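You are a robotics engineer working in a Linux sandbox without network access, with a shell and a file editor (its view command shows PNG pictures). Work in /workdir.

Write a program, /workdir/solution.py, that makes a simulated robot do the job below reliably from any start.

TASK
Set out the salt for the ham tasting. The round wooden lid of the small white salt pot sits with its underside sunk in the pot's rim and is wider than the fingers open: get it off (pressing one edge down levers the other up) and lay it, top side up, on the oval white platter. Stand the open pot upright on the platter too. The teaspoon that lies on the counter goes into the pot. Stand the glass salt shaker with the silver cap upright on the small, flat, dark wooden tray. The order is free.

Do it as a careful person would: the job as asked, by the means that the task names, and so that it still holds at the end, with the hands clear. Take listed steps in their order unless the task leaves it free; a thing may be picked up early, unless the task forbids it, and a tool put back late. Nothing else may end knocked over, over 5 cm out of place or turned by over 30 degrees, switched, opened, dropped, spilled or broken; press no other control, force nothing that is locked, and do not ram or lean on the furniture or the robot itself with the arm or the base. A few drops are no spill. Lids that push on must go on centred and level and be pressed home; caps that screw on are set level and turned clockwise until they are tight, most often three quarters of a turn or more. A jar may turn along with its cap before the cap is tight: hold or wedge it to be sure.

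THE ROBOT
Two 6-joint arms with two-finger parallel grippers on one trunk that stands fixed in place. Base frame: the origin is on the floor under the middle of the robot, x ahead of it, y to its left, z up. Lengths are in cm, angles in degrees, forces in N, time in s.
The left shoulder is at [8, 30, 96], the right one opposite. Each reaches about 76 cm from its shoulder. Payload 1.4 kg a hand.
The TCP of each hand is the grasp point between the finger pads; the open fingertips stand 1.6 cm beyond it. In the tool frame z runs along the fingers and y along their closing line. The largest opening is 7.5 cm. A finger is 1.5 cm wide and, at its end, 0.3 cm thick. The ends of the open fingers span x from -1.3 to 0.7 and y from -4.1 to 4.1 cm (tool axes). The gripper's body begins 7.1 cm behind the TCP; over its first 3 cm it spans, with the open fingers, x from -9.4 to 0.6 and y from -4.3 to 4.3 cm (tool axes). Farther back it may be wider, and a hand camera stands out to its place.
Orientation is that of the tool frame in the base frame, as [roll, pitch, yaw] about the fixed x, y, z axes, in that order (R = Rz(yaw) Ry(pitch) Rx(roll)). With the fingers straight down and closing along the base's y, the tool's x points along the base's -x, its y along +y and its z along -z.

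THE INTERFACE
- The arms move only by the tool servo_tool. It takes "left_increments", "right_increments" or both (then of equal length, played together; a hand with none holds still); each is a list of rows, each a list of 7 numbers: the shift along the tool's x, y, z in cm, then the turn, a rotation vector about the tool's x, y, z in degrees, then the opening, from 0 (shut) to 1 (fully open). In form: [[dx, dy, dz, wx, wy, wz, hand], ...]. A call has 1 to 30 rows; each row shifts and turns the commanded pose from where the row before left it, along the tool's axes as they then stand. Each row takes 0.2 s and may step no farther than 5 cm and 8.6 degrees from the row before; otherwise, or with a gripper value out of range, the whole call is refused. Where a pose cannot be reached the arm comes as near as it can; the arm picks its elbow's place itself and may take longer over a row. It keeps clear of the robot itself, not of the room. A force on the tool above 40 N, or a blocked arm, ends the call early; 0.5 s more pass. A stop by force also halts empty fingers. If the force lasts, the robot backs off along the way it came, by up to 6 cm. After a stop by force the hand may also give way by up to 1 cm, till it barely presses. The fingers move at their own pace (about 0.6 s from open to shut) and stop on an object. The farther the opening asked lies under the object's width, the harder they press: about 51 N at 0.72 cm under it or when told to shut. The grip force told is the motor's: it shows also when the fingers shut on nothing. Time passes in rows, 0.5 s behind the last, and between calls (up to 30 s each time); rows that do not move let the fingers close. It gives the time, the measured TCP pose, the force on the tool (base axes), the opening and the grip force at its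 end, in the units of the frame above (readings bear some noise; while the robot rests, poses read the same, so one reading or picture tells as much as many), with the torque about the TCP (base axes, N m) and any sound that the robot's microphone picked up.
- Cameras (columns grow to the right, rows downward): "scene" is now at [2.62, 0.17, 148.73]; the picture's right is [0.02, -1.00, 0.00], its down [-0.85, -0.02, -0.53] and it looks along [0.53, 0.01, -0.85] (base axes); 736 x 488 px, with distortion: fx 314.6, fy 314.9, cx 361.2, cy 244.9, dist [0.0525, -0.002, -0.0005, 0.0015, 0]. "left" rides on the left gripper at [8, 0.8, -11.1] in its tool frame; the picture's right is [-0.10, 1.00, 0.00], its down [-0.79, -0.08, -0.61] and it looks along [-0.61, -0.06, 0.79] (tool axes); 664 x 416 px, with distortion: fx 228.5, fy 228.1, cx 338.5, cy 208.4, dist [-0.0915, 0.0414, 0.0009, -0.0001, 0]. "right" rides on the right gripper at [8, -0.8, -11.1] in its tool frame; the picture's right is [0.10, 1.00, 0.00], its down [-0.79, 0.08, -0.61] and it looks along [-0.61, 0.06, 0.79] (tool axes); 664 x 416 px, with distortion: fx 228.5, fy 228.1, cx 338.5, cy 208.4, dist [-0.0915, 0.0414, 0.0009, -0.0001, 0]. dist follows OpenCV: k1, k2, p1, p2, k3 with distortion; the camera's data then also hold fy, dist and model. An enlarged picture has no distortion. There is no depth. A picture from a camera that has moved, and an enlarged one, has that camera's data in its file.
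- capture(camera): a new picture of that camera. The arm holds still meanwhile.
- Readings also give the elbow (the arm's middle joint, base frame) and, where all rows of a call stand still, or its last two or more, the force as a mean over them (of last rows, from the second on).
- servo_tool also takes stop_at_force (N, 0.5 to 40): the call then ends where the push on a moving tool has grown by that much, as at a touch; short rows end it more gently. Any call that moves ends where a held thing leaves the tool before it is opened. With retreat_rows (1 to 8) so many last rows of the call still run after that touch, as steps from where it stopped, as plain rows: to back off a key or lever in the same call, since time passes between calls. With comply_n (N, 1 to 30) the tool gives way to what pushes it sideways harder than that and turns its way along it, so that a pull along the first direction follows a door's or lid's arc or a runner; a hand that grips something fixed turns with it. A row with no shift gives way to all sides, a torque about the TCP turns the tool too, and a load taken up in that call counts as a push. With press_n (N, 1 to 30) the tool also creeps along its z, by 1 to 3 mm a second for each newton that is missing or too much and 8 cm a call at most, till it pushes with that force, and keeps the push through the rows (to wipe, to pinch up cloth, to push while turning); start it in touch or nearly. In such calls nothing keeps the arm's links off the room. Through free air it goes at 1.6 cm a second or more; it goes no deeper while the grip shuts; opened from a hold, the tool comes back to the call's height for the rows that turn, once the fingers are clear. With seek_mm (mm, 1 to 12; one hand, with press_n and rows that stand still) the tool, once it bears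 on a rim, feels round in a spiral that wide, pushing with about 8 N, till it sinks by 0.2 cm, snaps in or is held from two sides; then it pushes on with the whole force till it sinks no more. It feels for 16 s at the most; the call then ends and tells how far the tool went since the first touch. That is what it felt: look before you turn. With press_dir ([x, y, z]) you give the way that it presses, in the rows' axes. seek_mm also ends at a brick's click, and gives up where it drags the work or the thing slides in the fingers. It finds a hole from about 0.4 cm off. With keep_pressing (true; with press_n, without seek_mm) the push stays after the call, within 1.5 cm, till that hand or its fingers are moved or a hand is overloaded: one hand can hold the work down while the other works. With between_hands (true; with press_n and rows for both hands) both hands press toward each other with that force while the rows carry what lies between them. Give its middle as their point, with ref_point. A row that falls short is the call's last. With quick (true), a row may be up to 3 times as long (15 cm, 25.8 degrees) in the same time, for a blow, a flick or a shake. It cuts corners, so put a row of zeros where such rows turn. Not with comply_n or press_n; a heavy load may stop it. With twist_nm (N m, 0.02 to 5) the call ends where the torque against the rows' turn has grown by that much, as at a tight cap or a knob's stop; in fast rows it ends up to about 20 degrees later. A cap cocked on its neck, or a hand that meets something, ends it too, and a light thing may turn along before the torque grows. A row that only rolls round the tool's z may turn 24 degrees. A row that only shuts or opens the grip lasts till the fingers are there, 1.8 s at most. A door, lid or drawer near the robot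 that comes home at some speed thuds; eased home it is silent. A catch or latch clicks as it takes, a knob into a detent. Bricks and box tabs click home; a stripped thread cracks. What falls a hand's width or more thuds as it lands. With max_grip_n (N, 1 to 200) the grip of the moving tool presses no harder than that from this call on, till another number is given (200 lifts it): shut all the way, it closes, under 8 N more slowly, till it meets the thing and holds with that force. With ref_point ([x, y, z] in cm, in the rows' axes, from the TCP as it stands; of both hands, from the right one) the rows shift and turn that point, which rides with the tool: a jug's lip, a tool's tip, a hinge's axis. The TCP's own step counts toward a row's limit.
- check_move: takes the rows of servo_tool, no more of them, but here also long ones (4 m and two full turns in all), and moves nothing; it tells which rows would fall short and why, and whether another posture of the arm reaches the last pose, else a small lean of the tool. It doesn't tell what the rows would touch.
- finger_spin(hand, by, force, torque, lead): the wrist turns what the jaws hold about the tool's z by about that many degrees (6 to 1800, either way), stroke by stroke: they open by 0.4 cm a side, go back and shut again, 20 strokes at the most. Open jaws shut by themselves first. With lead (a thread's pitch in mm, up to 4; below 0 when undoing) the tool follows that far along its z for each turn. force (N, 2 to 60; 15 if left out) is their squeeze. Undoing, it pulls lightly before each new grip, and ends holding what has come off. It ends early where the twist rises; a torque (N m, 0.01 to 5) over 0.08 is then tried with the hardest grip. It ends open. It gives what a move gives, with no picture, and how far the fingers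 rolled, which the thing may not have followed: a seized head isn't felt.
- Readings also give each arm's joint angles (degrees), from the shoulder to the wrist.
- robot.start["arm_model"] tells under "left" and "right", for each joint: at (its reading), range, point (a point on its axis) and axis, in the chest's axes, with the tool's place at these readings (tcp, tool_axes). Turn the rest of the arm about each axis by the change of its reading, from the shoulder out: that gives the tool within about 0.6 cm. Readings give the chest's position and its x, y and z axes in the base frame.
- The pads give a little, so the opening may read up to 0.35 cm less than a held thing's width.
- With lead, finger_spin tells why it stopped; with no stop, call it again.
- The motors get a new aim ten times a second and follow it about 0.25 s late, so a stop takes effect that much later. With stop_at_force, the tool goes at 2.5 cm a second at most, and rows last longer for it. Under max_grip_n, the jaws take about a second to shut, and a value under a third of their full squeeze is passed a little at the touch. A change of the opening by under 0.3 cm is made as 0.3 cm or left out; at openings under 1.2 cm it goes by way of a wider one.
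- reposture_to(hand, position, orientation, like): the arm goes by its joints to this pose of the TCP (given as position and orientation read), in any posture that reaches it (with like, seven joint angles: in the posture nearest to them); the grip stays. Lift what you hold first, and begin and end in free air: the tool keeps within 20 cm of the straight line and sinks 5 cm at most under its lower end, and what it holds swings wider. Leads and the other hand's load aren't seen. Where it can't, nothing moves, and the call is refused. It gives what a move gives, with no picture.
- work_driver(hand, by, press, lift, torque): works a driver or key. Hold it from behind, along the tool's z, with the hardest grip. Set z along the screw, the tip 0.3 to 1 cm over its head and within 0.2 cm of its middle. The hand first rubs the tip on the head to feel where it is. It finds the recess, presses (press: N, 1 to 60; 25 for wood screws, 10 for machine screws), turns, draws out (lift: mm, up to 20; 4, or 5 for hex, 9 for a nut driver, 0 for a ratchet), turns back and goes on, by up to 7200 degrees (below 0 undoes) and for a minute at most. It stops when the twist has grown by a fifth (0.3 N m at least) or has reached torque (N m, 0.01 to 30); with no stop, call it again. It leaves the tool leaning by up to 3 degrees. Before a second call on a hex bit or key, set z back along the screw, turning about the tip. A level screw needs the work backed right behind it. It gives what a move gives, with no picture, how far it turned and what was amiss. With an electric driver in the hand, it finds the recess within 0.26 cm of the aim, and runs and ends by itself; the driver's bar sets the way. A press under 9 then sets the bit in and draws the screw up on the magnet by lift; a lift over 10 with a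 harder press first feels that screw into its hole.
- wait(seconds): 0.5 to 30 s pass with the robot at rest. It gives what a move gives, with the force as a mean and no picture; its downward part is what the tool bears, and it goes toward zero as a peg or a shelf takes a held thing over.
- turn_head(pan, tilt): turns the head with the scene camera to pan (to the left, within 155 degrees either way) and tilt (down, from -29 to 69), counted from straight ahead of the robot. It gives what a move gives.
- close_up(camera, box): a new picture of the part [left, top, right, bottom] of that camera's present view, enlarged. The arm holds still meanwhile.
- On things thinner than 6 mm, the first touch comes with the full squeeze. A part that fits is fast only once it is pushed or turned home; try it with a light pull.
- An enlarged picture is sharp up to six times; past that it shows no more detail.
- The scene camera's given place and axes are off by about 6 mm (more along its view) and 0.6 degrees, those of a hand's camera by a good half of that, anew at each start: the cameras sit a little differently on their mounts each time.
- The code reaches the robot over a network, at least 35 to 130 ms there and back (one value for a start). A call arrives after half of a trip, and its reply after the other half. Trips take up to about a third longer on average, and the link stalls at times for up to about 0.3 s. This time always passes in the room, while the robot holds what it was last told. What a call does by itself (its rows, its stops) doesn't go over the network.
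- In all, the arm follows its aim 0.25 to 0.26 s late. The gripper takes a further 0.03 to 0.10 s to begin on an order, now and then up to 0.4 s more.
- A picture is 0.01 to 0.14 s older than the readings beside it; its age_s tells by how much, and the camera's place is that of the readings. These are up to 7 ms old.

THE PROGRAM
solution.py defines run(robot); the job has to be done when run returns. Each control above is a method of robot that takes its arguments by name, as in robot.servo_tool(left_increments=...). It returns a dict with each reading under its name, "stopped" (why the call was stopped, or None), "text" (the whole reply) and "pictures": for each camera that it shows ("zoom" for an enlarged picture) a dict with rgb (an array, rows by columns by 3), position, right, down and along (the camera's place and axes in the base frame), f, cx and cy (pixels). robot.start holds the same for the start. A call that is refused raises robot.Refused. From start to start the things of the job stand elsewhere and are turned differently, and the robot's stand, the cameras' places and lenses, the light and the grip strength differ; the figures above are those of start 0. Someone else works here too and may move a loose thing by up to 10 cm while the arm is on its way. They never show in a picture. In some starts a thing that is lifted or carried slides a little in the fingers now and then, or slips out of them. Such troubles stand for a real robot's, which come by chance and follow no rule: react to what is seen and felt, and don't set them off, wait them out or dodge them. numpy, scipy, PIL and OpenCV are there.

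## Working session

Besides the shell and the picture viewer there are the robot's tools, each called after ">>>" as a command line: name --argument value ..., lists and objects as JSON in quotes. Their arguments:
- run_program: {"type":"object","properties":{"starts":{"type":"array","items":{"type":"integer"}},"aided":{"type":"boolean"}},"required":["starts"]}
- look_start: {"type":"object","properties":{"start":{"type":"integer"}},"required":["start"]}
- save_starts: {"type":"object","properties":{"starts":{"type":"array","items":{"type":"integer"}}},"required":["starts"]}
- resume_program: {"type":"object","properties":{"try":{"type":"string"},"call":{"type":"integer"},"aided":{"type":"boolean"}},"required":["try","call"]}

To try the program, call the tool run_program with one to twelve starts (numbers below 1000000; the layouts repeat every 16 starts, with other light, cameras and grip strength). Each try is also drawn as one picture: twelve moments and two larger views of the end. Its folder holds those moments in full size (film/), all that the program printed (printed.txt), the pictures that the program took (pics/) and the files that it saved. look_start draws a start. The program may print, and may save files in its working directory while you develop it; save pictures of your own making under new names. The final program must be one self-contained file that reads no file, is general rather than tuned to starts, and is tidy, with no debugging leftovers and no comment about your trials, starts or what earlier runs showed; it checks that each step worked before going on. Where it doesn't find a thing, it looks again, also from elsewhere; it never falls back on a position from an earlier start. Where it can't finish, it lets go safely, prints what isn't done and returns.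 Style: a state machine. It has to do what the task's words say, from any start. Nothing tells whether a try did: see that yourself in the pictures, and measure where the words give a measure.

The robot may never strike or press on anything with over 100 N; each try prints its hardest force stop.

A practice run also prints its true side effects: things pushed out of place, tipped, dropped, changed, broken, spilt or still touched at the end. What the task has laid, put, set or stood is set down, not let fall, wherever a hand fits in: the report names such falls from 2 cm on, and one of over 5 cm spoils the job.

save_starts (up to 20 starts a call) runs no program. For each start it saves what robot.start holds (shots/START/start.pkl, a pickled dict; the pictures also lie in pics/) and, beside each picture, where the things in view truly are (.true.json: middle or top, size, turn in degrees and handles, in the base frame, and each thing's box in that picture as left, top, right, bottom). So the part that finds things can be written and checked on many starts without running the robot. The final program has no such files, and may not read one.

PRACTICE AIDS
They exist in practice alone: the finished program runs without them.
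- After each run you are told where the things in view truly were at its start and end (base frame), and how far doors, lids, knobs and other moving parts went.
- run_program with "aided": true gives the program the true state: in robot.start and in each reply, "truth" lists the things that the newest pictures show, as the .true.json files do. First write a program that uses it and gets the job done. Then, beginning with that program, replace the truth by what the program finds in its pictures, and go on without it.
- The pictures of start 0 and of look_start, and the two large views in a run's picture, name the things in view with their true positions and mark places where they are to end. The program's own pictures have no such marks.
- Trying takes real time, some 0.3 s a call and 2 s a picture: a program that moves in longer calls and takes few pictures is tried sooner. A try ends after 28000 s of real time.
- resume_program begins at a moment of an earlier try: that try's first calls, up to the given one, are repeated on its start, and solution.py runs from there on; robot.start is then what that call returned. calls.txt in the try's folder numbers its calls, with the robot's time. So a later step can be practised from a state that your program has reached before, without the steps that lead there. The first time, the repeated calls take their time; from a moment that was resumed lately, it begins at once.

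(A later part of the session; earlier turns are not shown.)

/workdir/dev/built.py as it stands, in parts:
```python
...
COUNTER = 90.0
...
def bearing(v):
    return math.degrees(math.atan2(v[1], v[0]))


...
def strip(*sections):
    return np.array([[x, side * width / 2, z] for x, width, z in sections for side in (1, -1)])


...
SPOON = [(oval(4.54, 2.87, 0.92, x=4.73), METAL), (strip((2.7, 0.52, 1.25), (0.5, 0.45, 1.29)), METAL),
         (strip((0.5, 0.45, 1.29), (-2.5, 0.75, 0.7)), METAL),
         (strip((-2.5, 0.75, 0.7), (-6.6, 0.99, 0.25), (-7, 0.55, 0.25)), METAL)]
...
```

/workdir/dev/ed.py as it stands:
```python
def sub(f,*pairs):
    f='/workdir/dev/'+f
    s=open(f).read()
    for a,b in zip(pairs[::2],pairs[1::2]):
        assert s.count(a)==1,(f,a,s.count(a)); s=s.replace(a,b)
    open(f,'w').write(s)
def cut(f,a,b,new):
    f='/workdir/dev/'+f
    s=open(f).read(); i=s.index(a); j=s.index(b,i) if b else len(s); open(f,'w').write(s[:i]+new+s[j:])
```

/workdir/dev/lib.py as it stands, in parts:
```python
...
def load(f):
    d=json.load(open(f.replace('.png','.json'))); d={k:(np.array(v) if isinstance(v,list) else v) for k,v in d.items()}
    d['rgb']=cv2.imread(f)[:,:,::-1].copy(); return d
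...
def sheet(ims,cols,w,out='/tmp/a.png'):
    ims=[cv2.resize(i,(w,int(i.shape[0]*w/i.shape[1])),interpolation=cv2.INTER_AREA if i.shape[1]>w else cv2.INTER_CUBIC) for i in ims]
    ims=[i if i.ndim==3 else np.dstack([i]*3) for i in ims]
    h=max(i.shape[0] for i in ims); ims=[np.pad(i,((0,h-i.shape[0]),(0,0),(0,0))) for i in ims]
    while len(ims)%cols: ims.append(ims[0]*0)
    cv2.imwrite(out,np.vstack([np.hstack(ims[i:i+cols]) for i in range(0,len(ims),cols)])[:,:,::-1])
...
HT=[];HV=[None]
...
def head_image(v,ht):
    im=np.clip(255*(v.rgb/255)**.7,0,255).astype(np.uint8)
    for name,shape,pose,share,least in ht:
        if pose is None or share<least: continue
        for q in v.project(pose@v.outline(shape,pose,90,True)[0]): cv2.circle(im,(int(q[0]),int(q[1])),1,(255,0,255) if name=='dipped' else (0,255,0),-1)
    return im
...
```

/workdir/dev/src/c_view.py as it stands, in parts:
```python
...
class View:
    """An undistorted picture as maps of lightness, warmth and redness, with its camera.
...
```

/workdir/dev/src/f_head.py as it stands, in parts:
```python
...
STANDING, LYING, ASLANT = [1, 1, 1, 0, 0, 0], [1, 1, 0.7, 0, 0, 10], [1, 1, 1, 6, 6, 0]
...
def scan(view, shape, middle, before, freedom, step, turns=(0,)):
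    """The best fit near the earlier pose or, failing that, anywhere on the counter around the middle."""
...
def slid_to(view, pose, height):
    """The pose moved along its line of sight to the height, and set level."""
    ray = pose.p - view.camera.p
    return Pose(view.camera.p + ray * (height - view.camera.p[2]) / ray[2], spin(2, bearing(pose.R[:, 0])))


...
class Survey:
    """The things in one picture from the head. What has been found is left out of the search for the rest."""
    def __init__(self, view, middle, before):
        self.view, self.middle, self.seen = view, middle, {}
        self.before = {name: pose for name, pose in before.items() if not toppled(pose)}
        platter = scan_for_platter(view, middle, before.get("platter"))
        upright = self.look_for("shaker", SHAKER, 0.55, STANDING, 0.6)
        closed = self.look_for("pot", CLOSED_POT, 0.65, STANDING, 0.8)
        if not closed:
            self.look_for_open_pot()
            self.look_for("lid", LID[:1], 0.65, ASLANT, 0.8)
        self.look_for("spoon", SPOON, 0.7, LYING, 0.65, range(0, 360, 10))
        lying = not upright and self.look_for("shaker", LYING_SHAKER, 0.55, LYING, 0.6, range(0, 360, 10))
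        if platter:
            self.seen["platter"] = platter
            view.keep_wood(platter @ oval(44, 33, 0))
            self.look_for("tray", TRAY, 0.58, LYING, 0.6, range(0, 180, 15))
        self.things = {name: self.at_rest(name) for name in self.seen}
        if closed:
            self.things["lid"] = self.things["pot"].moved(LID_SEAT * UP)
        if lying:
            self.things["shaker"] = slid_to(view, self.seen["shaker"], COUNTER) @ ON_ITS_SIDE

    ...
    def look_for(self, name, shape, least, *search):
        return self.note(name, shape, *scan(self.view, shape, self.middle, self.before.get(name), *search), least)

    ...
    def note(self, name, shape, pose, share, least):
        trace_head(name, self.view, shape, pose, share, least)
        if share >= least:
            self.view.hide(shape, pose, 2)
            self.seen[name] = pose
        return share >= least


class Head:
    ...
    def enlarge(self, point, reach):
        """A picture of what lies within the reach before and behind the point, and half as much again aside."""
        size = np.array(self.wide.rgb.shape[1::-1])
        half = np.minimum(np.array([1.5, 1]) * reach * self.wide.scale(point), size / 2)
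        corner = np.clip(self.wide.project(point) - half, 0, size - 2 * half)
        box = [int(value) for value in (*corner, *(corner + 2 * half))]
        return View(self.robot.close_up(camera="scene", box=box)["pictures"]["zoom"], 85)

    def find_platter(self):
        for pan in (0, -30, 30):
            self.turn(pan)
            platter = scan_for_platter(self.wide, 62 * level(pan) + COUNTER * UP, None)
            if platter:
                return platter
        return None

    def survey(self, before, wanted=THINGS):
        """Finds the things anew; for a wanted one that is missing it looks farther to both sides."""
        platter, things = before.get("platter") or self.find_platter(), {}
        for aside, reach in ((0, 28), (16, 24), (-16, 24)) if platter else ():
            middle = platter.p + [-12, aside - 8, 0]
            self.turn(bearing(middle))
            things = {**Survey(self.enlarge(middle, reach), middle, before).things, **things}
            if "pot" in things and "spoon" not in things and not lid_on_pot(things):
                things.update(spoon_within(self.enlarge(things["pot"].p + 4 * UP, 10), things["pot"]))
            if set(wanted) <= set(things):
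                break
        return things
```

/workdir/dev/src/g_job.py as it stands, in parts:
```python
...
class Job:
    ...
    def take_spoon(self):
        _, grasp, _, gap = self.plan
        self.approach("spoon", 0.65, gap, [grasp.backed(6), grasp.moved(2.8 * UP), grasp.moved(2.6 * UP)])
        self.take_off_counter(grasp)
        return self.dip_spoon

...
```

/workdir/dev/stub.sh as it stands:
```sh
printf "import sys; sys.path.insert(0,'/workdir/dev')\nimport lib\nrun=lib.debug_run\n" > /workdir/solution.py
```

View /workdir/runs/033_start116/film.png

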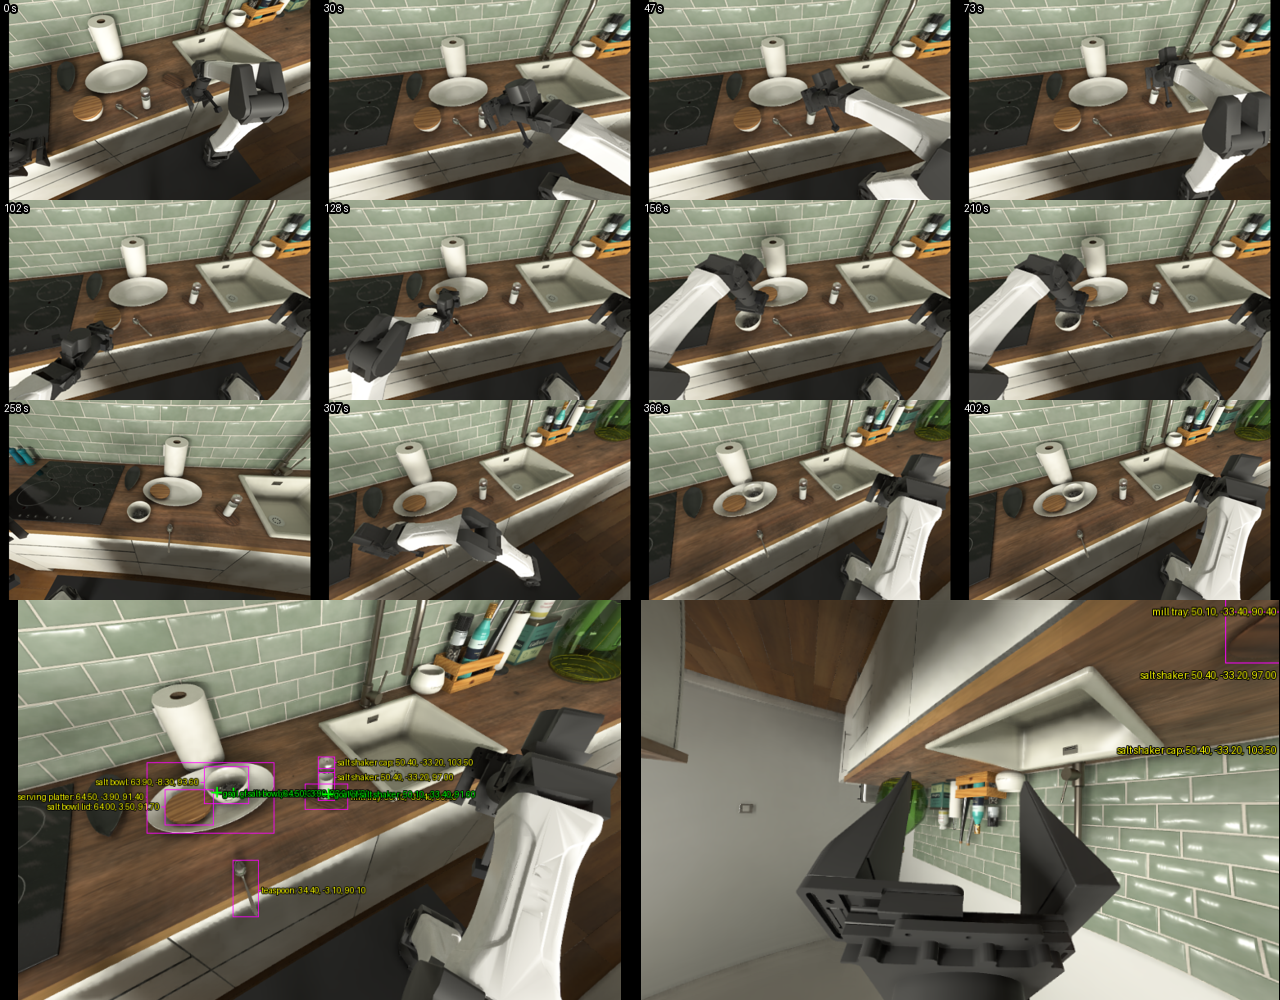

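```bash
cd /workdir/runs; ls 033_start116/pics | grep png | tr '\n' ' '; echo; grep -n . 033_start116/calls.txt | sed -n '85,175p' | cut -d: -f2 | awk '{printf "%s:%s:%s ", $1,$2,substr($4,1,4)}'
```

```text
000_left.png 000_right.png 000_scene.png 003_left.png 007_right.png 009_scene.png 011_scene.png 012_zoom.png 016_right.png 019_right.png 029_right.png 031_right.png 034_right.png 036_right.png 039_right.png 041_right.png 043_right.png 045_right.png 064_zoom.png 067_left.png 072_left.png 087_left.png 092_left.png 112_zoom.png 116_left.png 120_left.png 135_left.png 142_zoom.png 146_left.png 151_left.png 168_left.png 175_zoom.png 176_zoom.png 178_scene.png 179_zoom.png 180_zoom.png 183_scene.png 184_zoom.png 185_zoom.png 189_right.png 193_right.png 207_right.png 210_right.png 212_right.png 214_right.png 217_right.png 219_right.png 221_right.png 224_right.png 226_right.png 228_right.png 230_right.png 250_scene.png 251_zoom.png 252_zoom.png 254_scene.png 255_zoom.png 256_zoom.png 258_scene.png 259_zoom.png 260_zoom.png 
85:125.8:serv 86:128.1:serv 87:129.9:serv 88:131.5:serv 89:133.4:serv 90:135.6:serv 91:142.3:serv 92:143.9:serv 93:144.0:clos 94:156.3:serv 95:158.7:serv 96:158.8:capt 97:160.8:serv 98:161.6:serv 99:162.4:serv 100:162.5:capt 101:164.1:serv 102:164.9:serv 103:166.2:serv 104:167.1:serv 105:168.3:serv 106:169.5:serv 107:170.7:serv 108:171.9:serv 109:173.1:serv 110:173.9:serv 111:176.2:serv 112:177.8:serv 113:177.9:capt 114:180.0:serv 115:182.2:serv 116:184.4:serv 117:191.1:serv 118:192.7:serv 119:192.8:clos 120:209.6:serv 121:212.0:serv 122:212.1:capt 123:214.1:serv 124:214.9:serv 125:215.8:serv 126:216.6:serv 127:216.7:capt 128:218.2:serv 129:219.0:serv 130:219.9:serv 131:220.7:serv 132:221.5:serv 133:222.7:serv 134:223.5:serv 135:224.7:serv 136:226.0:serv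 137:227.2:serv 138:228.4:serv 139:229.2:serv 140:231.4:serv 141:233.1:serv 142:233.2:capt 143:236.4:serv 144:238.7:serv 145:241.1:serv 146:247.7:serv 147:249.6:serv 148:249.7:clos 149:256.0:clos 150:257.9:turn 151:258.0:capt 152:258.1:clos 153:272.0:clos 154:274.1:turn 155:274.2:capt 156:274.4:clos 157:283.2:clos 158:290.6:serv 159:293.8:serv 160:293.9:capt 161:295.6:serv 162:296.5:serv 163:297.3:serv 164:297.4:capt 165:299.6:serv 166:300.4:serv 167:301.2:serv 168:302.0:serv 169:303.4:serv 170:304.3:serv 171:305.9:serv 172:306.7:serv 173:307.7:serv 174:309.9:serv 175:311.7:serv 
```

```bash
cd /workdir/dev; cat > /tmp/t.py <<'E'
import sys,time; sys.path.insert(0,'/workdir/dev')
from lib import *
d='/workdir/runs/033_start116/pics/'; ims=[]
for f in ('135_left','142_zoom','168_left'): ims.append(load(d+f+'.png')['rgb'])
for f in ('175_zoom','179_zoom','251_zoom'):
    v=View(load(d+f+'.png'),85); HT.clear()
    S=Survey(v,np.array([52.5,-12,90]),{}); print(' '.join('%s %.2f'%(h[0],h[3]) for h in HT), [(h[2].p,bearing(h[2].R[:,0])) for h in HT if h[0]=='spoon'])
    HT[:]=[(n,s,p,q,0 if n=='spoon' else l) for n,s,p,q,l in HT]
    ims.append(head_image(v,HT))
sheet(ims,3,640)
E
python /tmp/t.py
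```

```text
platter 0.97 shaker 0.95 pot 0.33 pot 0.84 lid 0.98 spoon 0.69 tray 0.88 [(array([34.3 , -2.57, 89.86]), -0.2959794702394009)]
platter 0.95 shaker 0.33 pot 0.31 pot 0.78 lid 0.97 spoon 0.78 shaker 0.26 tray 0.55 [(array([34.14, -2.35, 89.91]), -0.5185868482287663)]
platter 1.00 shaker 0.95 pot 0.31 pot 0.81 lid 1.00 spoon 0.68 tray 0.90 [(array([34.31, -2.57, 89.83]), -0.19368446418981466)]
```

View /tmp/a.png

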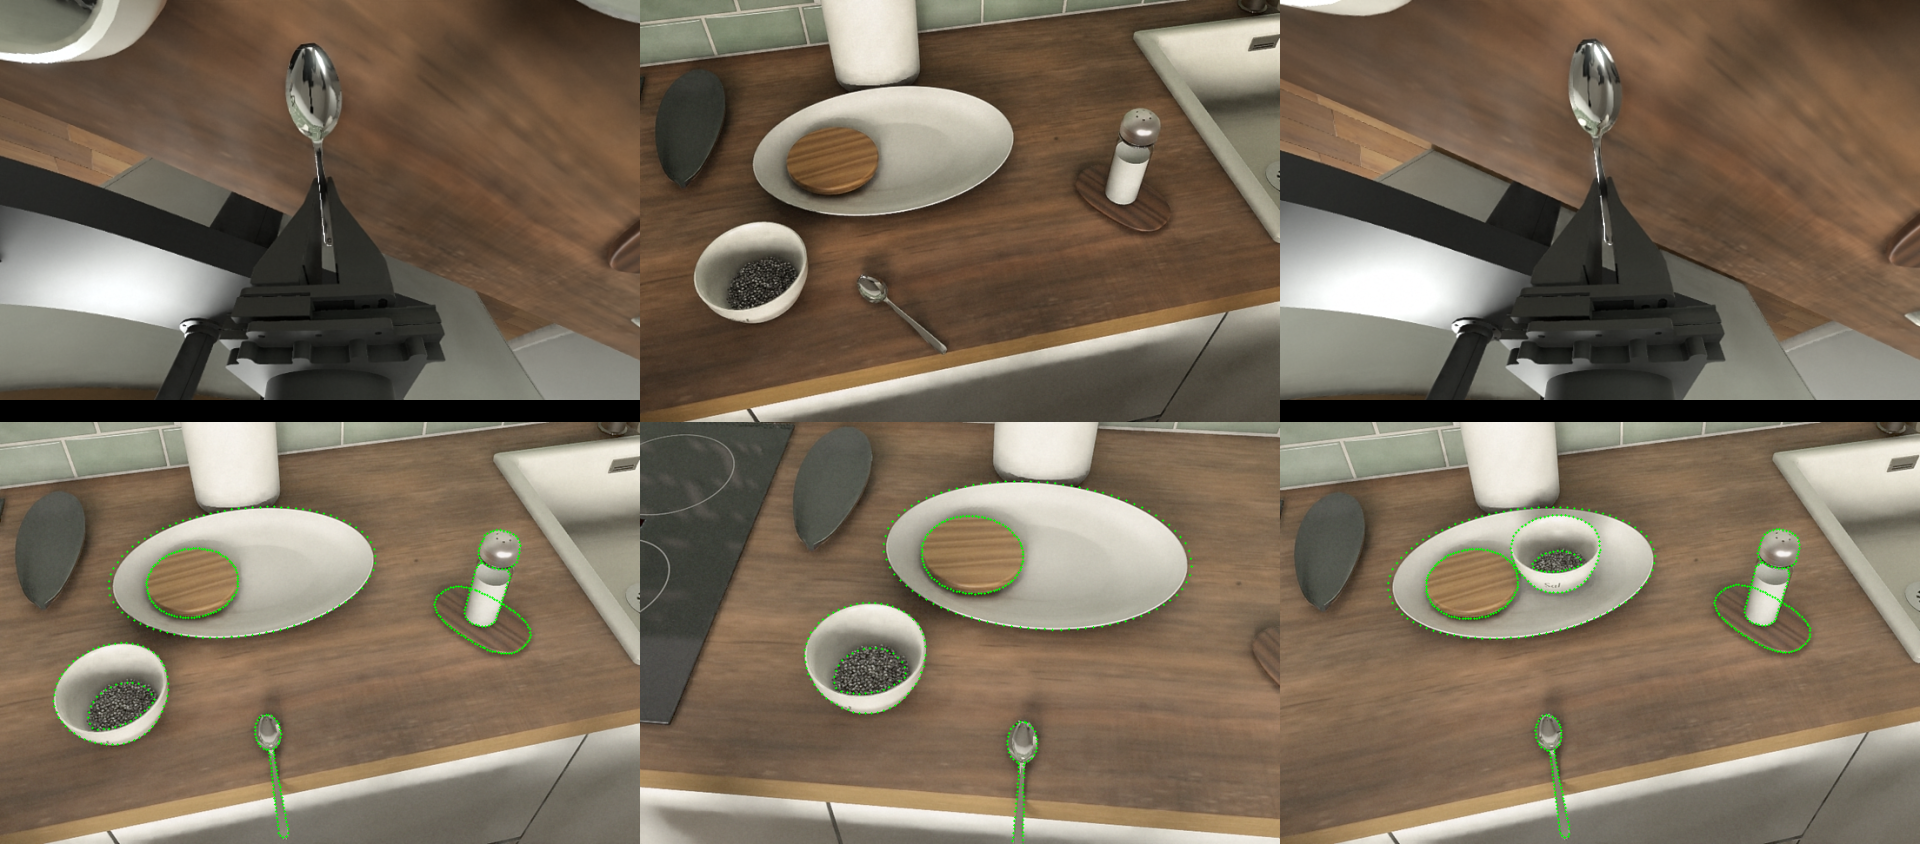

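```bash
cd /workdir/runs; cat 0[23]*/printed.txt | grep -o 'spoo 0\.[0-9]*-\?' | sort | uniq -c | awk '{printf "%s:%s ",$3,$1}'; echo; cat 0[23]*/printed.txt | grep -o 'tray 0\.[0-9]*-\?' | sort | uniq -c | awk '{printf "%s:%s ",$3,$1}'; echo; grep -l 'out of reach' 0[23]*/printed.txt; tail -22 033_start114/calls.txt | tr '\n' ';'
```

```text
0.23-:1 0.29-:2 0.30-:1 0.32-:1 0.34-:2 0.35-:3 0.36-:3 0.38-:3 0.39-:6 0.40-:4 0.41-:3 0.42-:1 0.43-:7 0.44-:8 0.45-:2 0.46-:9 0.47-:3 0.48-:8 0.49-:4 0.50-:1 0.51-:4 0.52-:3 0.53-:5 0.54-:2 0.55-:2 0.56-:1 0.57-:2 0.58-:2 0.59-:2 0.61-:1 0.63-:1 0.65-:1 0.68-:1 0.69-:2 0.81:1 0.86:1 0.87:2 0.88:4 0.89:3 0.90:2 0.92:4 0.93:6 0.94:20 0.95:14 0.96:11 0.97:39 0.98:17 0.99:27 
0.41-:1 0.43-:1 0.47-:1 0.62:1 0.65:2 0.67:1 0.71:2 0.72:1 0.73:4 0.74:3 0.75:4 0.76:11 0.77:7 0.78:5 0.79:4 0.80:10 0.81:17 0.82:11 0.83:7 0.84:18 0.85:13 0.86:14 0.87:19 0.88:19 0.89:18 0.90:12 0.91:21 0.92:8 0.93:11 0.94:11 0.95:6 0.96:5 0.97:3 0.98:1 
021_start47/printed.txt
023_start44/printed.txt
033_start114/printed.txt
157 252.3 s capture;158 254.5 s servo_tool;159 254.7 s capture;160 257.3 s servo_tool;161 257.4 s capture;162 259.9 s servo_tool;163 260.1 s capture;164 261.3 s servo_tool;165 262.1 s servo_tool;166 263.1 s servo_tool;167 264.3 s servo_tool;168 265.1 s servo_tool;169 266.4 s servo_tool;170 267.6 s servo_tool;171 268.9 s servo_tool;172 270.1 s servo_tool;173 271.4 s servo_tool;174 272.6 s servo_tool;175 274.5 s servo_tool;176 280.7 s servo_tool;177 280.8 s close_up;178 290.1 s close_up;
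```

View /workdir/runs/033_start114/film.png

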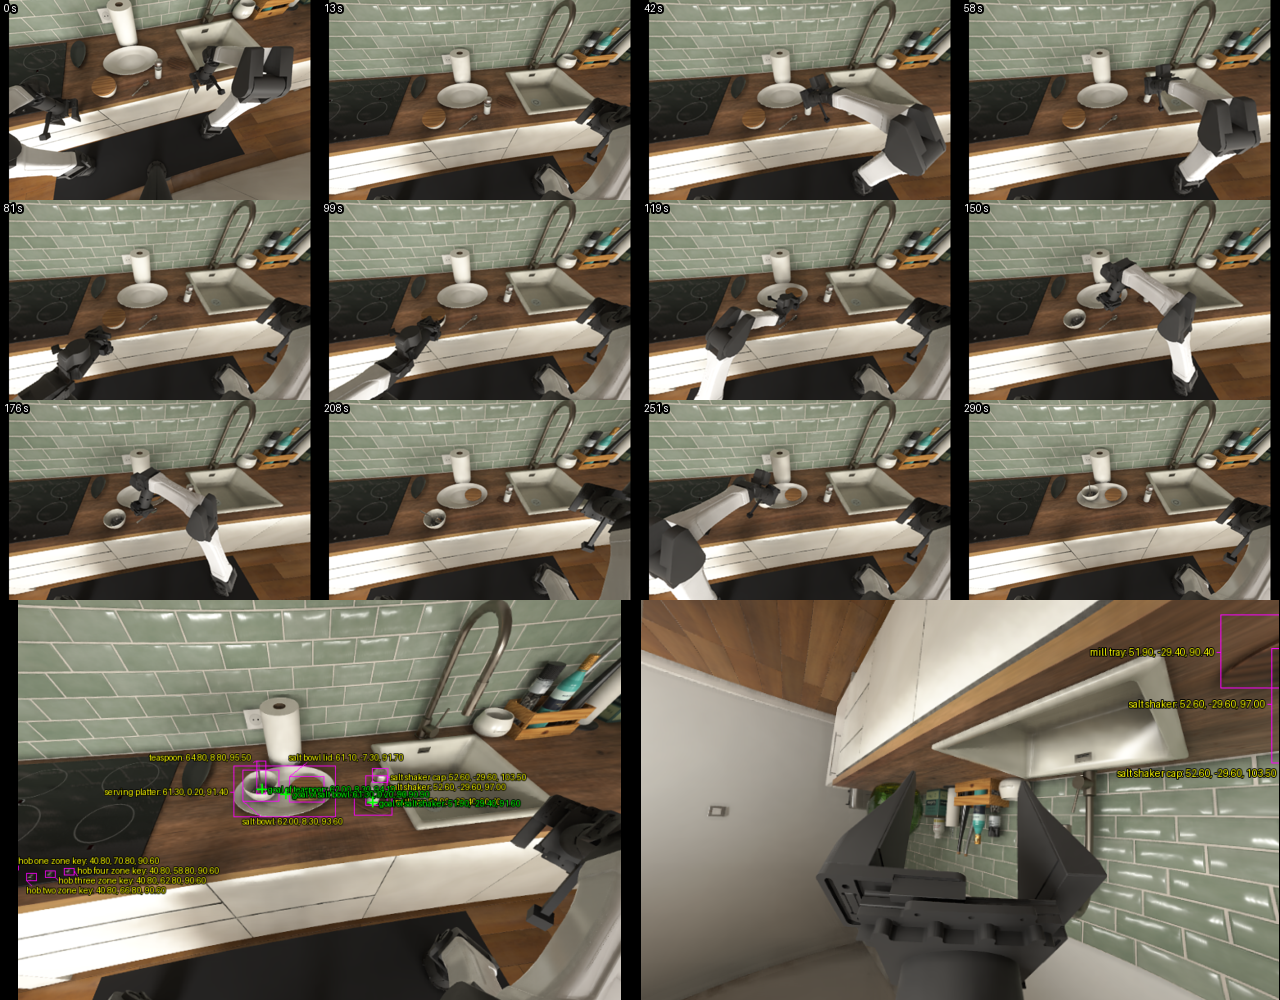

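```bash
cd /workdir/dev; cat > /tmp/e.py <<'E'
import sys; sys.path.insert(0,'/workdir/dev')
from ed import *
sub('src/f_head.py','''        self.look_for("spoon", SPOON, 0.7, LYING, 0.65, range(0, 360, 10))
''','''        spoon, share = scan(view, SPOON, middle, self.before.get("spoon"), LYING, 0.65, range(0, 360, 10))
        self.note("spoon", SPOON, spoon, share, 0.7)
        self.faint = {"spoon": slid_to(view, spoon, COUNTER)} if share > 0.58 else {}
''','''        """Finds the things anew; for a wanted one that is missing it looks farther to both sides."""
        platter, things = before.get("platter") or self.find_platter(), {}
''','''        """Finds the things anew; for a wanted one that is missing it looks farther to both sides.

        A spoon that shows only faintly, as it does over the counter's edge, counts where no better one is found.
        """
        platter, things, faint = before.get("platter") or self.find_platter(), {}, {}
''','''            things = {**Survey(self.enlarge(middle, reach), middle, before).things, **things}
''','''            seen = Survey(self.enlarge(middle, reach), middle, before)
            things, faint = {**seen.things, **things}, {**seen.faint, **faint}
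''','''                break
        return things
''','''                break
        return {**faint, **things}
''')
E
python /tmp/e.py; ./stub.sh
```

```text
(no output)
```

>>> resume_program --try "033_start116" --call 147 --aided true

```text
start 116: the program ran to its end; ended at 661 s after 180 calls; force stops 0; side effects: none; picture: runs/034_start116/film.png
truly, at the start (base frame, cm): salt bowl lid middle [45.0, 13.1, 96.4], turned -90.0 degrees; serving platter middle [64.5, -3.9, 91.4], turned -90.0 degrees; teaspoon middle [39.9, -2.2, 90.7], turned 35.0 degrees; salt bowl middle [45.0, 13.1, 93.0], turned -90.0 degrees; salt shaker middle [39.4, -12.8, 96.1], turned -5.0 degrees; mill tray middle [50.1, -33.4, 90.4], turned 34.0 degrees; hob four zone key middle [40.8, 48.8, 90.6], slid to -0.0 (shut 0.0, open 0.2); hob three zone key middle [40.8, 52.8, 90.6], slid to -0.0 (shut 0.0, open 0.2); hob two zone key middle [40.8, 56.8, 90.6], slid to -0.0 (shut 0.0, open 0.2); hob one zone key middle [40.8, 60.8, 90.6], slid to -0.0 (shut 0.0, open 0.2); salt shaker cap middle [39.4, -12.8, 102.6], turned -5.0 degrees; hob top drawer middle [54.3, 62.0, 71.1], slid to 0.0 (shut 0.0, open 41.0); linen top drawer middle [51.9, -13.5, 58.0], slid to 0.0 (shut 0.0, open 41.0)
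truly, at the end (base frame, cm): salt bowl lid middle [64.0, 3.5, 91.7], turned -75.0 degrees; serving platter middle [64.5, -3.9, 91.4], turned -90.0 degrees; teaspoon middle [62.5, -5.4, 95.6], turned -61.0 degrees; salt bowl middle [63.3, -8.5, 93.6], turned -88.0 degrees; salt shaker middle [50.4, -33.2, 97.0], turned -34.0 degrees; mill tray middle [50.1, -33.4, 90.4], turned 34.0 degrees; hob four zone key middle [40.8, 48.8, 90.6], slid to -0.0 (shut 0.0, open 0.2); hob three zone key middle [40.8, 52.8, 90.6], slid to -0.0 (shut 0.0, open 0.2); hob two zone key middle [40.8, 56.8, 90.6], slid to -0.0 (shut 0.0, open 0.2); salt shaker cap middle [50.4, -33.2, 103.5], turned -34.0 degrees
truly, parts that move: hob four zone key slides from 0 (shut) to 2 (open) mm: -0 at the start, -0 to -0 on the way, -0 at the end; hob three zone key slides from 0 (shut) to 2 (open) mm: -0 at the start, -0 to -0 on the way, -0 at the end; hob two zone key slides from 0 (shut) to 2 (open) mm: -0 at the start, -0 to -0 on the way, -0 at the end; hob one zone key slides from 0 (shut) to 2 (open) mm: -0 at the start, -0 to -0 on the way, -0 at the end; hob top drawer slides from 0 (shut) to 410 (open) mm: 0 at the start, 0 to 0 on the way, 0 at the end; linen top drawer slides from 0 (shut) to 410 (open) mm: 0 at the start, 0 to 0 on the way, 0 at the end; hob plus key slides from 0 (shut) to 2 (open) mm: -0 at the start, -0 to -0 on the way, -0 at the end; hob minus key slides from 0 (shut) to 2 (open) mm: -0 at the start, -0 to -0 on the way, -0 at the end
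```

```bash
cd /workdir/runs; d=$(ls -d 034*); grep -v '^$' $d/printed.txt | cut -c1-200 | head -40
```

```text
survey t272 c15 plat 1.00 plat 0.99 shak 0.95 pot 0.32- pot 0.85 lid 0.94 spoo 0.48- tray 0.81 dipp 0.35- plat 0.94 shak 0.25- pot 0.29- pot 0.76 lid 0.93 spoo 0.79 shak 0.27- tray 0.51- | err 0.6 1.1
      bowl [45.3 12.9 93. ] t0 |  lid [64.   3.5 91.7] t3 | poon [34.4 -3.1 90.1] t10 | aker [ 50.4 -33.2  97. ] t0 | tray [ 50.1 -33.4  90.4] t0 | tter [64.5 -3.9 91.4] t0
  sight spoon t302 c19 q0.58 d [ 0.2  -1.5   0.49] rot [-1. -2. -3.] gap 3.04 poon [34.4 -3.1 90.1] t10
take_spoon: the spoon is not where it was seen
  setback t302 c19 tcp [32.77 -1.43 98.13] lag [-0.51 -0.27 -0.28] gap 3.04 poon [34.4 -3.1 90.1] t10
survey t325 c30 plat 0.96 shak 0.96 pot 0.32- pot 0.82 lid 0.93 spoo 0.65- tray 0.86 dipp 0.38- plat 0.94 shak 0.28- pot 0.34- pot 0.80 lid 0.93 spoo 0.78 shak 0.28- tray 0.57- | err 0.6 1.1 1.2 0.7 0
      bowl [45.3 12.9 93. ] t0 |  lid [64.   3.5 91.7] t3 | poon [34.4 -3.1 90.1] t10 | aker [ 50.4 -33.2  97. ] t0 | tray [ 50.1 -33.4  90.4] t0 | tter [64.5 -3.9 91.4] t0
  sight spoon t350 c34 q0.59 d [ 0.19 -1.5   0.53] rot [-1. -2. -3.] gap 2.98 poon [34.4 -3.1 90.1] t10
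take_spoon: the spoon is not where it was seen
  setback t350 c34 tcp [32.79 -1.39 98.29] lag [-0.53 -0.3  -0.44] gap 2.98 poon [34.4 -3.1 90.1] t10
survey t373 c45 plat 0.97 shak 0.97 pot 0.32- pot 0.84 lid 0.92 spoo 0.69- tray 0.86 dipp 0.38- plat 0.92 shak 0.32- pot 0.31- pot 0.79 lid 0.91 spoo 0.79 shak 0.30- tray 0.57- | err 0.6 1.1 1.2 0.7 0
      bowl [45.3 12.9 93. ] t0 |  lid [64.   3.5 91.7] t3 | poon [34.4 -3.1 90.1] t10 | aker [ 50.4 -33.2  97. ] t0 | tray [ 50.1 -33.4  90.4] t0 | tter [64.5 -3.9 91.4] t0
  sight spoon t399 c49 q0.65 d [ 0.83 -1.79  0.04] rot [-1. -2. -3.] gap 2.98 poon [34.4 -3.1 90.1] t10
take_spoon: the spoon is not where it was seen
  setback t399 c49 tcp [31.5  -2.02 97.89] lag [-0.53 -0.33 -0.14] gap 2.98 poon [34.4 -3.1 90.1] t10
survey t425 c60 plat 0.94 shak 0.95 pot 0.32- pot 0.84 lid 0.93 spoo 0.66- tray 0.81 dipp 0.40- plat 0.94 shak 0.30- pot 0.32- pot 0.80 lid 0.93 spoo 0.80 shak 0.25- tray 0.53- | err 0.6 1.1 1.2 0.7 0
      bowl [45.3 12.9 93. ] t0 |  lid [64.   3.5 91.7] t3 | poon [34.4 -3.1 90.1] t10 | aker [ 50.4 -33.2  97. ] t0 | tray [ 50.1 -33.4  90.4] t0 | tter [64.5 -3.9 91.4] t0
  sight pot t450 c64 q0.99 d [ 0.91 -0.94 -0.14] rot [-1. -0. -1.] gap 3.56 bowl [45.3 12.9 93. ] t0
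  sight pot t452 c67 q0.99 d [ 0.15 -0.07  0.03] rot [ 0.  0. -0.] gap 3.56 bowl [45.3 12.9 93. ] t0
  held pot t467 c79 q0.88 d [-0.54  0.12  0.58] rot [5. 1. 1.] gap 0.93 -> [44.6 13.  95. ] t5 bowl [44.4 12.7 94.8] t4
  held pot t471 c82 q0.88 d [ 0.07  0.14 -0.02] rot [0. 0. 0.] gap 0.93 -> [43.9 12.5 98.6] t6 bowl [44.  12.2 98.4] t5
  held pot t473 c84 q0.87 d [-0.01  0.04 -0.01] rot [-0.  0.  0.] gap 0.93 -> [47.6  7.2 98.3] t7 bowl [47.7  7.  98.2] t6
  held pot t476 c86 q0.62 d [-0.01 -0.    0.01] rot [-0.  0. -0.] gap 0.93 -> [50.8  1.6 98.5] t7 bowl [50.9  1.3 98.5] t6
  held pot t478 c88 q0.50 d [ 0.01  0.01 -0.07] rot [ 0. -0.  0.] gap 0.93 -> [53.  -3.7 98.7] t6 bowl [53.2 -4.  98.8] t6
  held pot t481 c90 q0.55 d [ 0.01  0.01 -0.03] rot [ 0. -0. -0.] gap 0.93 -> [54.3 -9.  98.8] t6 bowl [54.5 -9.4 99. ] t5
  held pot t483 c92 q0.79 d [-0.28 -0.01 -0.03] rot [ 0. 14.  5.] gap 0.93 -> [ 54.6 -13.6  98.9] t20 bowl [ 55.3 -13.9  99.1] t5
  held pot t486 c94 q0.69 d [ 0.05 -0.01 -0.04] rot [0. 0. 0.] gap 0.93 -> [ 55.1 -13.4  98.5] t11 bowl [ 55.8 -13.8  98.8] t5
  held pot t488 c97 q0.64 d [-0.07 -0.03  0.04] rot [-0. -1. -0.] gap 0.93 -> [ 56.2 -13.2  98.2] t10 bowl [ 56.7 -13.5  98.4] t5
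  sight platter t488 c97 q0.82 d [-0.6   0.34 -0.14] rot [-0. -0.  1.] gap 0.93 tter [64.5 -3.9 91.4] t0
  held pot t491 c99 q0.61 d [-0.06 -0.04 -0.04] rot [-0.  0.  1.] gap 0.93 -> [ 59.3 -11.1  98.7] t9 bowl [ 59.4 -11.4  98.8] t6
  held pot t493 c101 q0.68 d [-0.03  0.02  0.51] rot [ 6. -7. -0.] gap 0.93 -> [62.  -9.  97.2] t1 bowl [62.  -9.4 97.2] t6
survey t529 c122 plat 1.00 shak 0.95 pot 0.49- pot 0.84 lid 0.99 spoo 0.65- tray 0.88 dipp 0.45- plat 1.00 shak 0.25- pot 0.47- pot 0.81 lid 1.00 spoo 0.77 shak 0.41- tray 0.62 | err 0.7 1.0 1.2 0.7 0
      bowl [63.5 -8.6 93.6] t0 |  lid [64.   3.5 91.7] t3 | poon [34.4 -3.1 90.1] t10 | aker [ 50.4 -33.2  97. ] t0 | tray [ 50.1 -33.4  90.4] t0 | tter [64.5 -3.9 91.4] t0
  sight spoon t553 c125 q0.64 d [ 1.18 -1.13 -0.91] rot [-2. -1.  2.] gap 3.01 poon [34.4 -3.1 90.1] t10
take_spoon: the spoon is not where it was seen
  setback t553 c125 tcp [32.15 -3.96 97.72] lag [0.12 0.31 0.04] gap 3.01 poon [34.4 -3.1 90.1] t10
survey t577 c135 plat 1.00 shak 0.97 pot 0.38- pot 0.82 lid 1.00 spoo 0.68- tray 0.83 dipp 0.39- plat 0.98 shak 0.26- pot 0.34- pot 0.84 lid 1.00 spoo 0.80 shak 0.44- tray 0.50- | err 0.7 1.0 1.2 0.7 
      bowl [63.5 -8.6 93.6] t0 |  lid [64.   3.5 91.7] t3 | poon [34.4 -3.1 90.1] t10 | aker [ 50.4 -33.2  97. ] t0 | tray [ 50.1 -33.4  90.4] t0 | tter [64.5 -3.9 91.4] t0
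  sight spoon t600 c139 q0.75 d [ 0.48 -1.41 -0.19] rot [-4. -1.  2.] gap 2.98 poon [34.4 -3.1 90.1] t10
  sight spoon t603 c142 q0.72 d [ 0.11 -0.3   0.11] rot [-1. -1.  0.] gap 2.98 poon [34.4 -3.1 90.1] t10
```

```bash
cd /workdir/runs; echo "spoon sights under 0.8:"; grep -E 'sight spoon.* q0\.[0-7]' 0[12][0-9]*/printed.txt 030*/printed.txt | cut -c1-150 | sed 's/printed.txt: *//' | tail -30; python - <<'E'
import re,glob
for f in sorted(glob.glob('/workdir/runs/02[5-9]*/printed.txt')+glob.glob('/workdir/runs/03*/printed.txt')):
    for l in open(f):
        m=re.match(r'  held (pot|shaker) t(\d+) c(\d+) q(\S+) d \[(.*?)\] rot \[(.*?)\] gap (\S+) -> \[(.*?)\] t(\d+) \S+ \[(.*?)\] t(\d+)',l)
        if m:
            rot=[float(x) for x in m[6].split()]; d=[float(x) for x in m[5].split()]
            if sum(x*x for x in rot)**.5>8.5 or sum(x*x for x in d)**.5>1 or abs(int(m[9])-int(m[11]))>7: print(f.split('/')[3],l.strip()[5:160])
E
```

```text
spoon sights under 0.8:
019_start34/sight spoon t164 c89 q0.19 d [-2.35 -3.04 -3.45] rot [ 0. -0. -1.] gap 3.02 poon [39.5 -7.6 90.7] t4
019_start35/sight spoon t298 c173 q0.76 d [ 0.84  0.32 -0.31] rot [ 0. -0. -0.] gap 2.98 poon [45.1 -8.4 90.7] t18
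019_start36/sight spoon t151 c87 q0.04 d [-0.72  0.55 -0.32] rot [ 0.  0. -0.] gap 3.00 poon [ 40.4 -11.1  90.7] t0
019_start39/sight spoon t173 c86 q0.04 d [-1.1  -0.73 -0.36] rot [-0. -0. -0.] gap 3.00 poon [45.9 -5.6 90.7] t13
020_start41/sight spoon t143 c75 q0.16 d [ 2.73 -4.44  1.9 ] rot [-6. -5. -3.] gap 3.01 poon [ 39.8 -17.9  90.7] t18
020_start41/sight spoon t172 c84 q0.76 d [ 0.15 -0.05  0.23] rot [-0. -1.  0.] gap 3.04 poon [ 39.8 -17.9  90.7] t18
021_start46/sight spoon t132 c81 q0.72 d [ 1.08 -0.02  0.51] rot [ 0. -2. -0.] gap 3.04 poon [ 47.5 -18.   90.7] t0
022_start47/sight spoon t145 c86 q0.29 d [ 1.7  -1.05  0.12] rot [-2. -3. -1.] gap 3.06 poon [46.6  7.6 90.7] t5
025_start48/sight spoon t145 c94 q0.16 d [-2.05  0.7  -0.24] rot [1. 3. 1.] gap 3.02 poon [44.4 13.6 90.7] t5
025_start51/sight spoon t144 c89 q0.07 d [0.47 1.79 0.69] rot [ 3. -1.  1.] gap 3.02 poon [49.6 -2.5 90.7] t13
026_start51/sight spoon t187 c15 q0.75 d [-0.57  0.17  0.46] rot [-1.  0.  2.] gap 2.00 poon [49.6 -2.5 90.7] t13
026_start51/sight spoon t192 c20 q0.71 d [-0.17 -0.16  0.06] rot [-0.  0. -0.] gap 2.00 poon [49.6 -2.5 90.7] t13
028_start53/sight spoon t152 c90 q0.77 d [0.27 0.19 0.46] rot [ 0. -1.  0.] gap 3.03 poon [45.7 18.5 90.7] t0
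028_start57/sight spoon t254 c145 q0.78 d [-0.02  0.02 -0.  ] rot [ 0.  0. -0.] gap 3.03 poon [41.9 -3.3 90.7] t13
029_start55/sight spoon t150 c91 q0.07 d [-0.86 -1.01  0.15] rot [-2.  1. -1.] gap 2.96 poon [44.5 -4.7 90.7] t13
030_start72/sight spoon t154 c90 q0.10 d [-1.76 -0.98  0.62] rot [-1.  3.  0.] gap 3.01 poon [ 45.7 -23.9  90.7] t13
030_start73/sight spoon t167 c89 q0.29 d [ 0.54 -4.86 -0.16] rot [-8. -0.  2.] gap 3.02 poon [ 36.7 -17.5  90.7] t4
028_start61 pot t274 c162 q0.78 d [ 1.13 -0.07  1.08] rot [-7. -7. -5.] gap 0.43 -> [ 62.6 -16.5  97.3] t2 bowl [ 61.9 -15.4  97. ] t3
028_start62 pot t238 c137 q0.93 d [-0.08  0.15  0.32] rot [ 0. -7.  6.] gap 0.93 -> [50.6 -1.  93.6] t5 bowl [50.  -0.7 93.5] t7
029_start45 pot t242 c143 q0.84 d [ 0.56  0.25 -0.02] rot [ -0. -14.   1.] gap 1.00 -> [49.4  9.3 94. ] t9 bowl [49.2  9.8 93.7] t7
029_start45 pot t256 c152 q0.48 d [-0.75 -0.   -0.8 ] rot [-4.  4.  6.] gap 0.88 -> [ 58.  -11.4  99.5] t12 bowl [ 58.4 -10.7  98.8] t8
029_start45 pot t262 c157 q0.58 d [ 0.34 -0.04  0.42] rot [ 5. 11. -0.] gap 0.84 -> [ 60.7 -17.1  98.4] t9 bowl [ 61.3 -16.2  98.1] t3
029_start45 pot t265 c159 q0.58 d [ 0.02 -0.    0.01] rot [-0.  1. -0.] gap 0.80 -> [ 59.8 -17.2 100.5] t14 bowl [ 60.1 -16.5 100.2] t6
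030_start65 pot t255 c151 q0.94 d [ 0.14 -0.23  0.39] rot [ -0. -10.  -0.] gap 0.92 -> [50.7 33.7 94.6] t5 bowl [49.5 34.4 94.4] t5
030_start65 pot t258 c153 q0.93 d [-0.14  0.11 -0.2 ] rot [ 6.  8. -1.] gap 0.90 -> [49.6 33.5 98.8] t6 bowl [48.5 34.4 98.8] t6
030_start67 shaker t60 c28 q0.90 d [2.61 0.01 2.36] rot [-1.  3.  1.] gap 4.35 -> [ 46.5 -30.4  97.2] t5 aker [ 46.5 -31.3  97.1] t2
030_start71 shaker t63 c33 q0.91 d [ 0.59  0.06 -1.2 ] rot [ 5. -8.  5.] gap 4.34 -> [ 56.1 -19.8  99.7] t7 aker [ 57.6 -19.   99.7] t1
031_start70 pot t386 c204 q0.83 d [-0.27 -0.05  0.63] rot [-5. -7. -5.] gap 0.93 -> [45.1 10.6 94.3] t3 bowl [44.6 10.7 94. ] t5
032_start33 shaker t128 c64 q0.74 d [-0.16  0.4   0.97] rot [-5. 10. -5.] gap 4.43 -> [42.4 -3.7 99.2] t66 aker [ 42.   -4.3 100.5] t77
032_start33 shaker t130 c66 q0.74 d [-0.02  0.01  0.01] rot [-0.  0.  0.] gap 4.43 -> [ 42.1  -4.1 100.5] t66 aker [ 41.6  -4.6 101.7] t76
032_start33 shaker t133 c68 q0.76 d [ 0.24  0.02 -0.28] rot [ 0. -1.  0.] gap 4.43 -> [43.1 -5.2 99.6] t53 aker [ 42.6  -5.2 100.9] t64
032_start33 shaker t135 c70 q0.81 d [ 0.19  0.08 -0.23] rot [1. 0. 1.] gap 4.43 -> [44.1 -5.9 99.1] t39 aker [ 43.5  -5.3 100.4] t50
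032_start33 shaker t138 c72 q0.93 d [ 0.08 -0.01 -0.04] rot [-0. -0. -0.] gap 4.43 -> [45.  -6.  99.2] t25 aker [ 44.2  -4.9 100.4] t35
032_start33 shaker t140 c74 q0.95 d [ 0.05 -0.   -0.02] rot [-0. -0. -0.] gap 4.43 -> [ 45.7  -5.8 100. ] t12 aker [ 44.7  -4.6 101. ] t22
032_start33 shaker t141 c76 q1.00 d [ 0.03 -0.01 -0.06] rot [-0.  0. -0.] gap 4.43 -> [ 46.1  -5.1 100.5] t2 aker [ 45.   -3.8 101.3] t13
032_start43 shaker t130 c68 q0.83 d [ 0.13 -0.04  0.47] rot [-1.  5.  5.] gap 4.42 -> [ 46.1 -30.9  97.3] t46 aker [ 46.  -29.8  98.5] t54
034_start116 pot t483 c92 q0.79 d [-0.28 -0.01 -0.03] rot [ 0. 14.  5.] gap 0.93 -> [ 54.6 -13.6  98.9] t20 bowl [ 55.3 -13.9  99.1] t5
034_start116 pot t493 c101 q0.68 d [-0.03  0.02  0.51] rot [ 6. -7. -0.] gap 0.93 -> [62.  -9.  97.2] t1 bowl [62.  -9.4 97.2] t6
```

```bash
cd /workdir/dev; sed -i 's/self.approach("spoon", 0.65, gap/self.approach("spoon", 0.5, gap/' src/g_job.py; grep -n close_up ../runs/033_start114/calls.txt | tr '\n' ' '; ls ../runs/033_start114/pics | grep png | tail -16 | tr '\n' ' '; cat > /tmp/t.py <<'E'
import sys,time; sys.path.insert(0,'/workdir/dev')
from lib import *
fs=sorted(glob.glob('/workdir/runs/033_start114/pics/*.png'))[-12:]
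sheet([load(f)['rgb'] for f in fs],4,480)
E
python /tmp/t.py
```

```text
11:11 13.3 s close_up 45:45 71.5 s close_up 83:83 137.6 s close_up 130:130 210.0 s close_up 131:131 217.9 s close_up 177:177 280.8 s close_up 178:178 290.1 s close_up 127_right.png 135_right.png 155_zoom.png 156_zoom.png 159_left.png 162_left.png 175_left.png 178_left.png 180_left.png 183_left.png 185_left.png 187_left.png 189_left.png 191_left.png 207_zoom.png 208_zoom.png 
```

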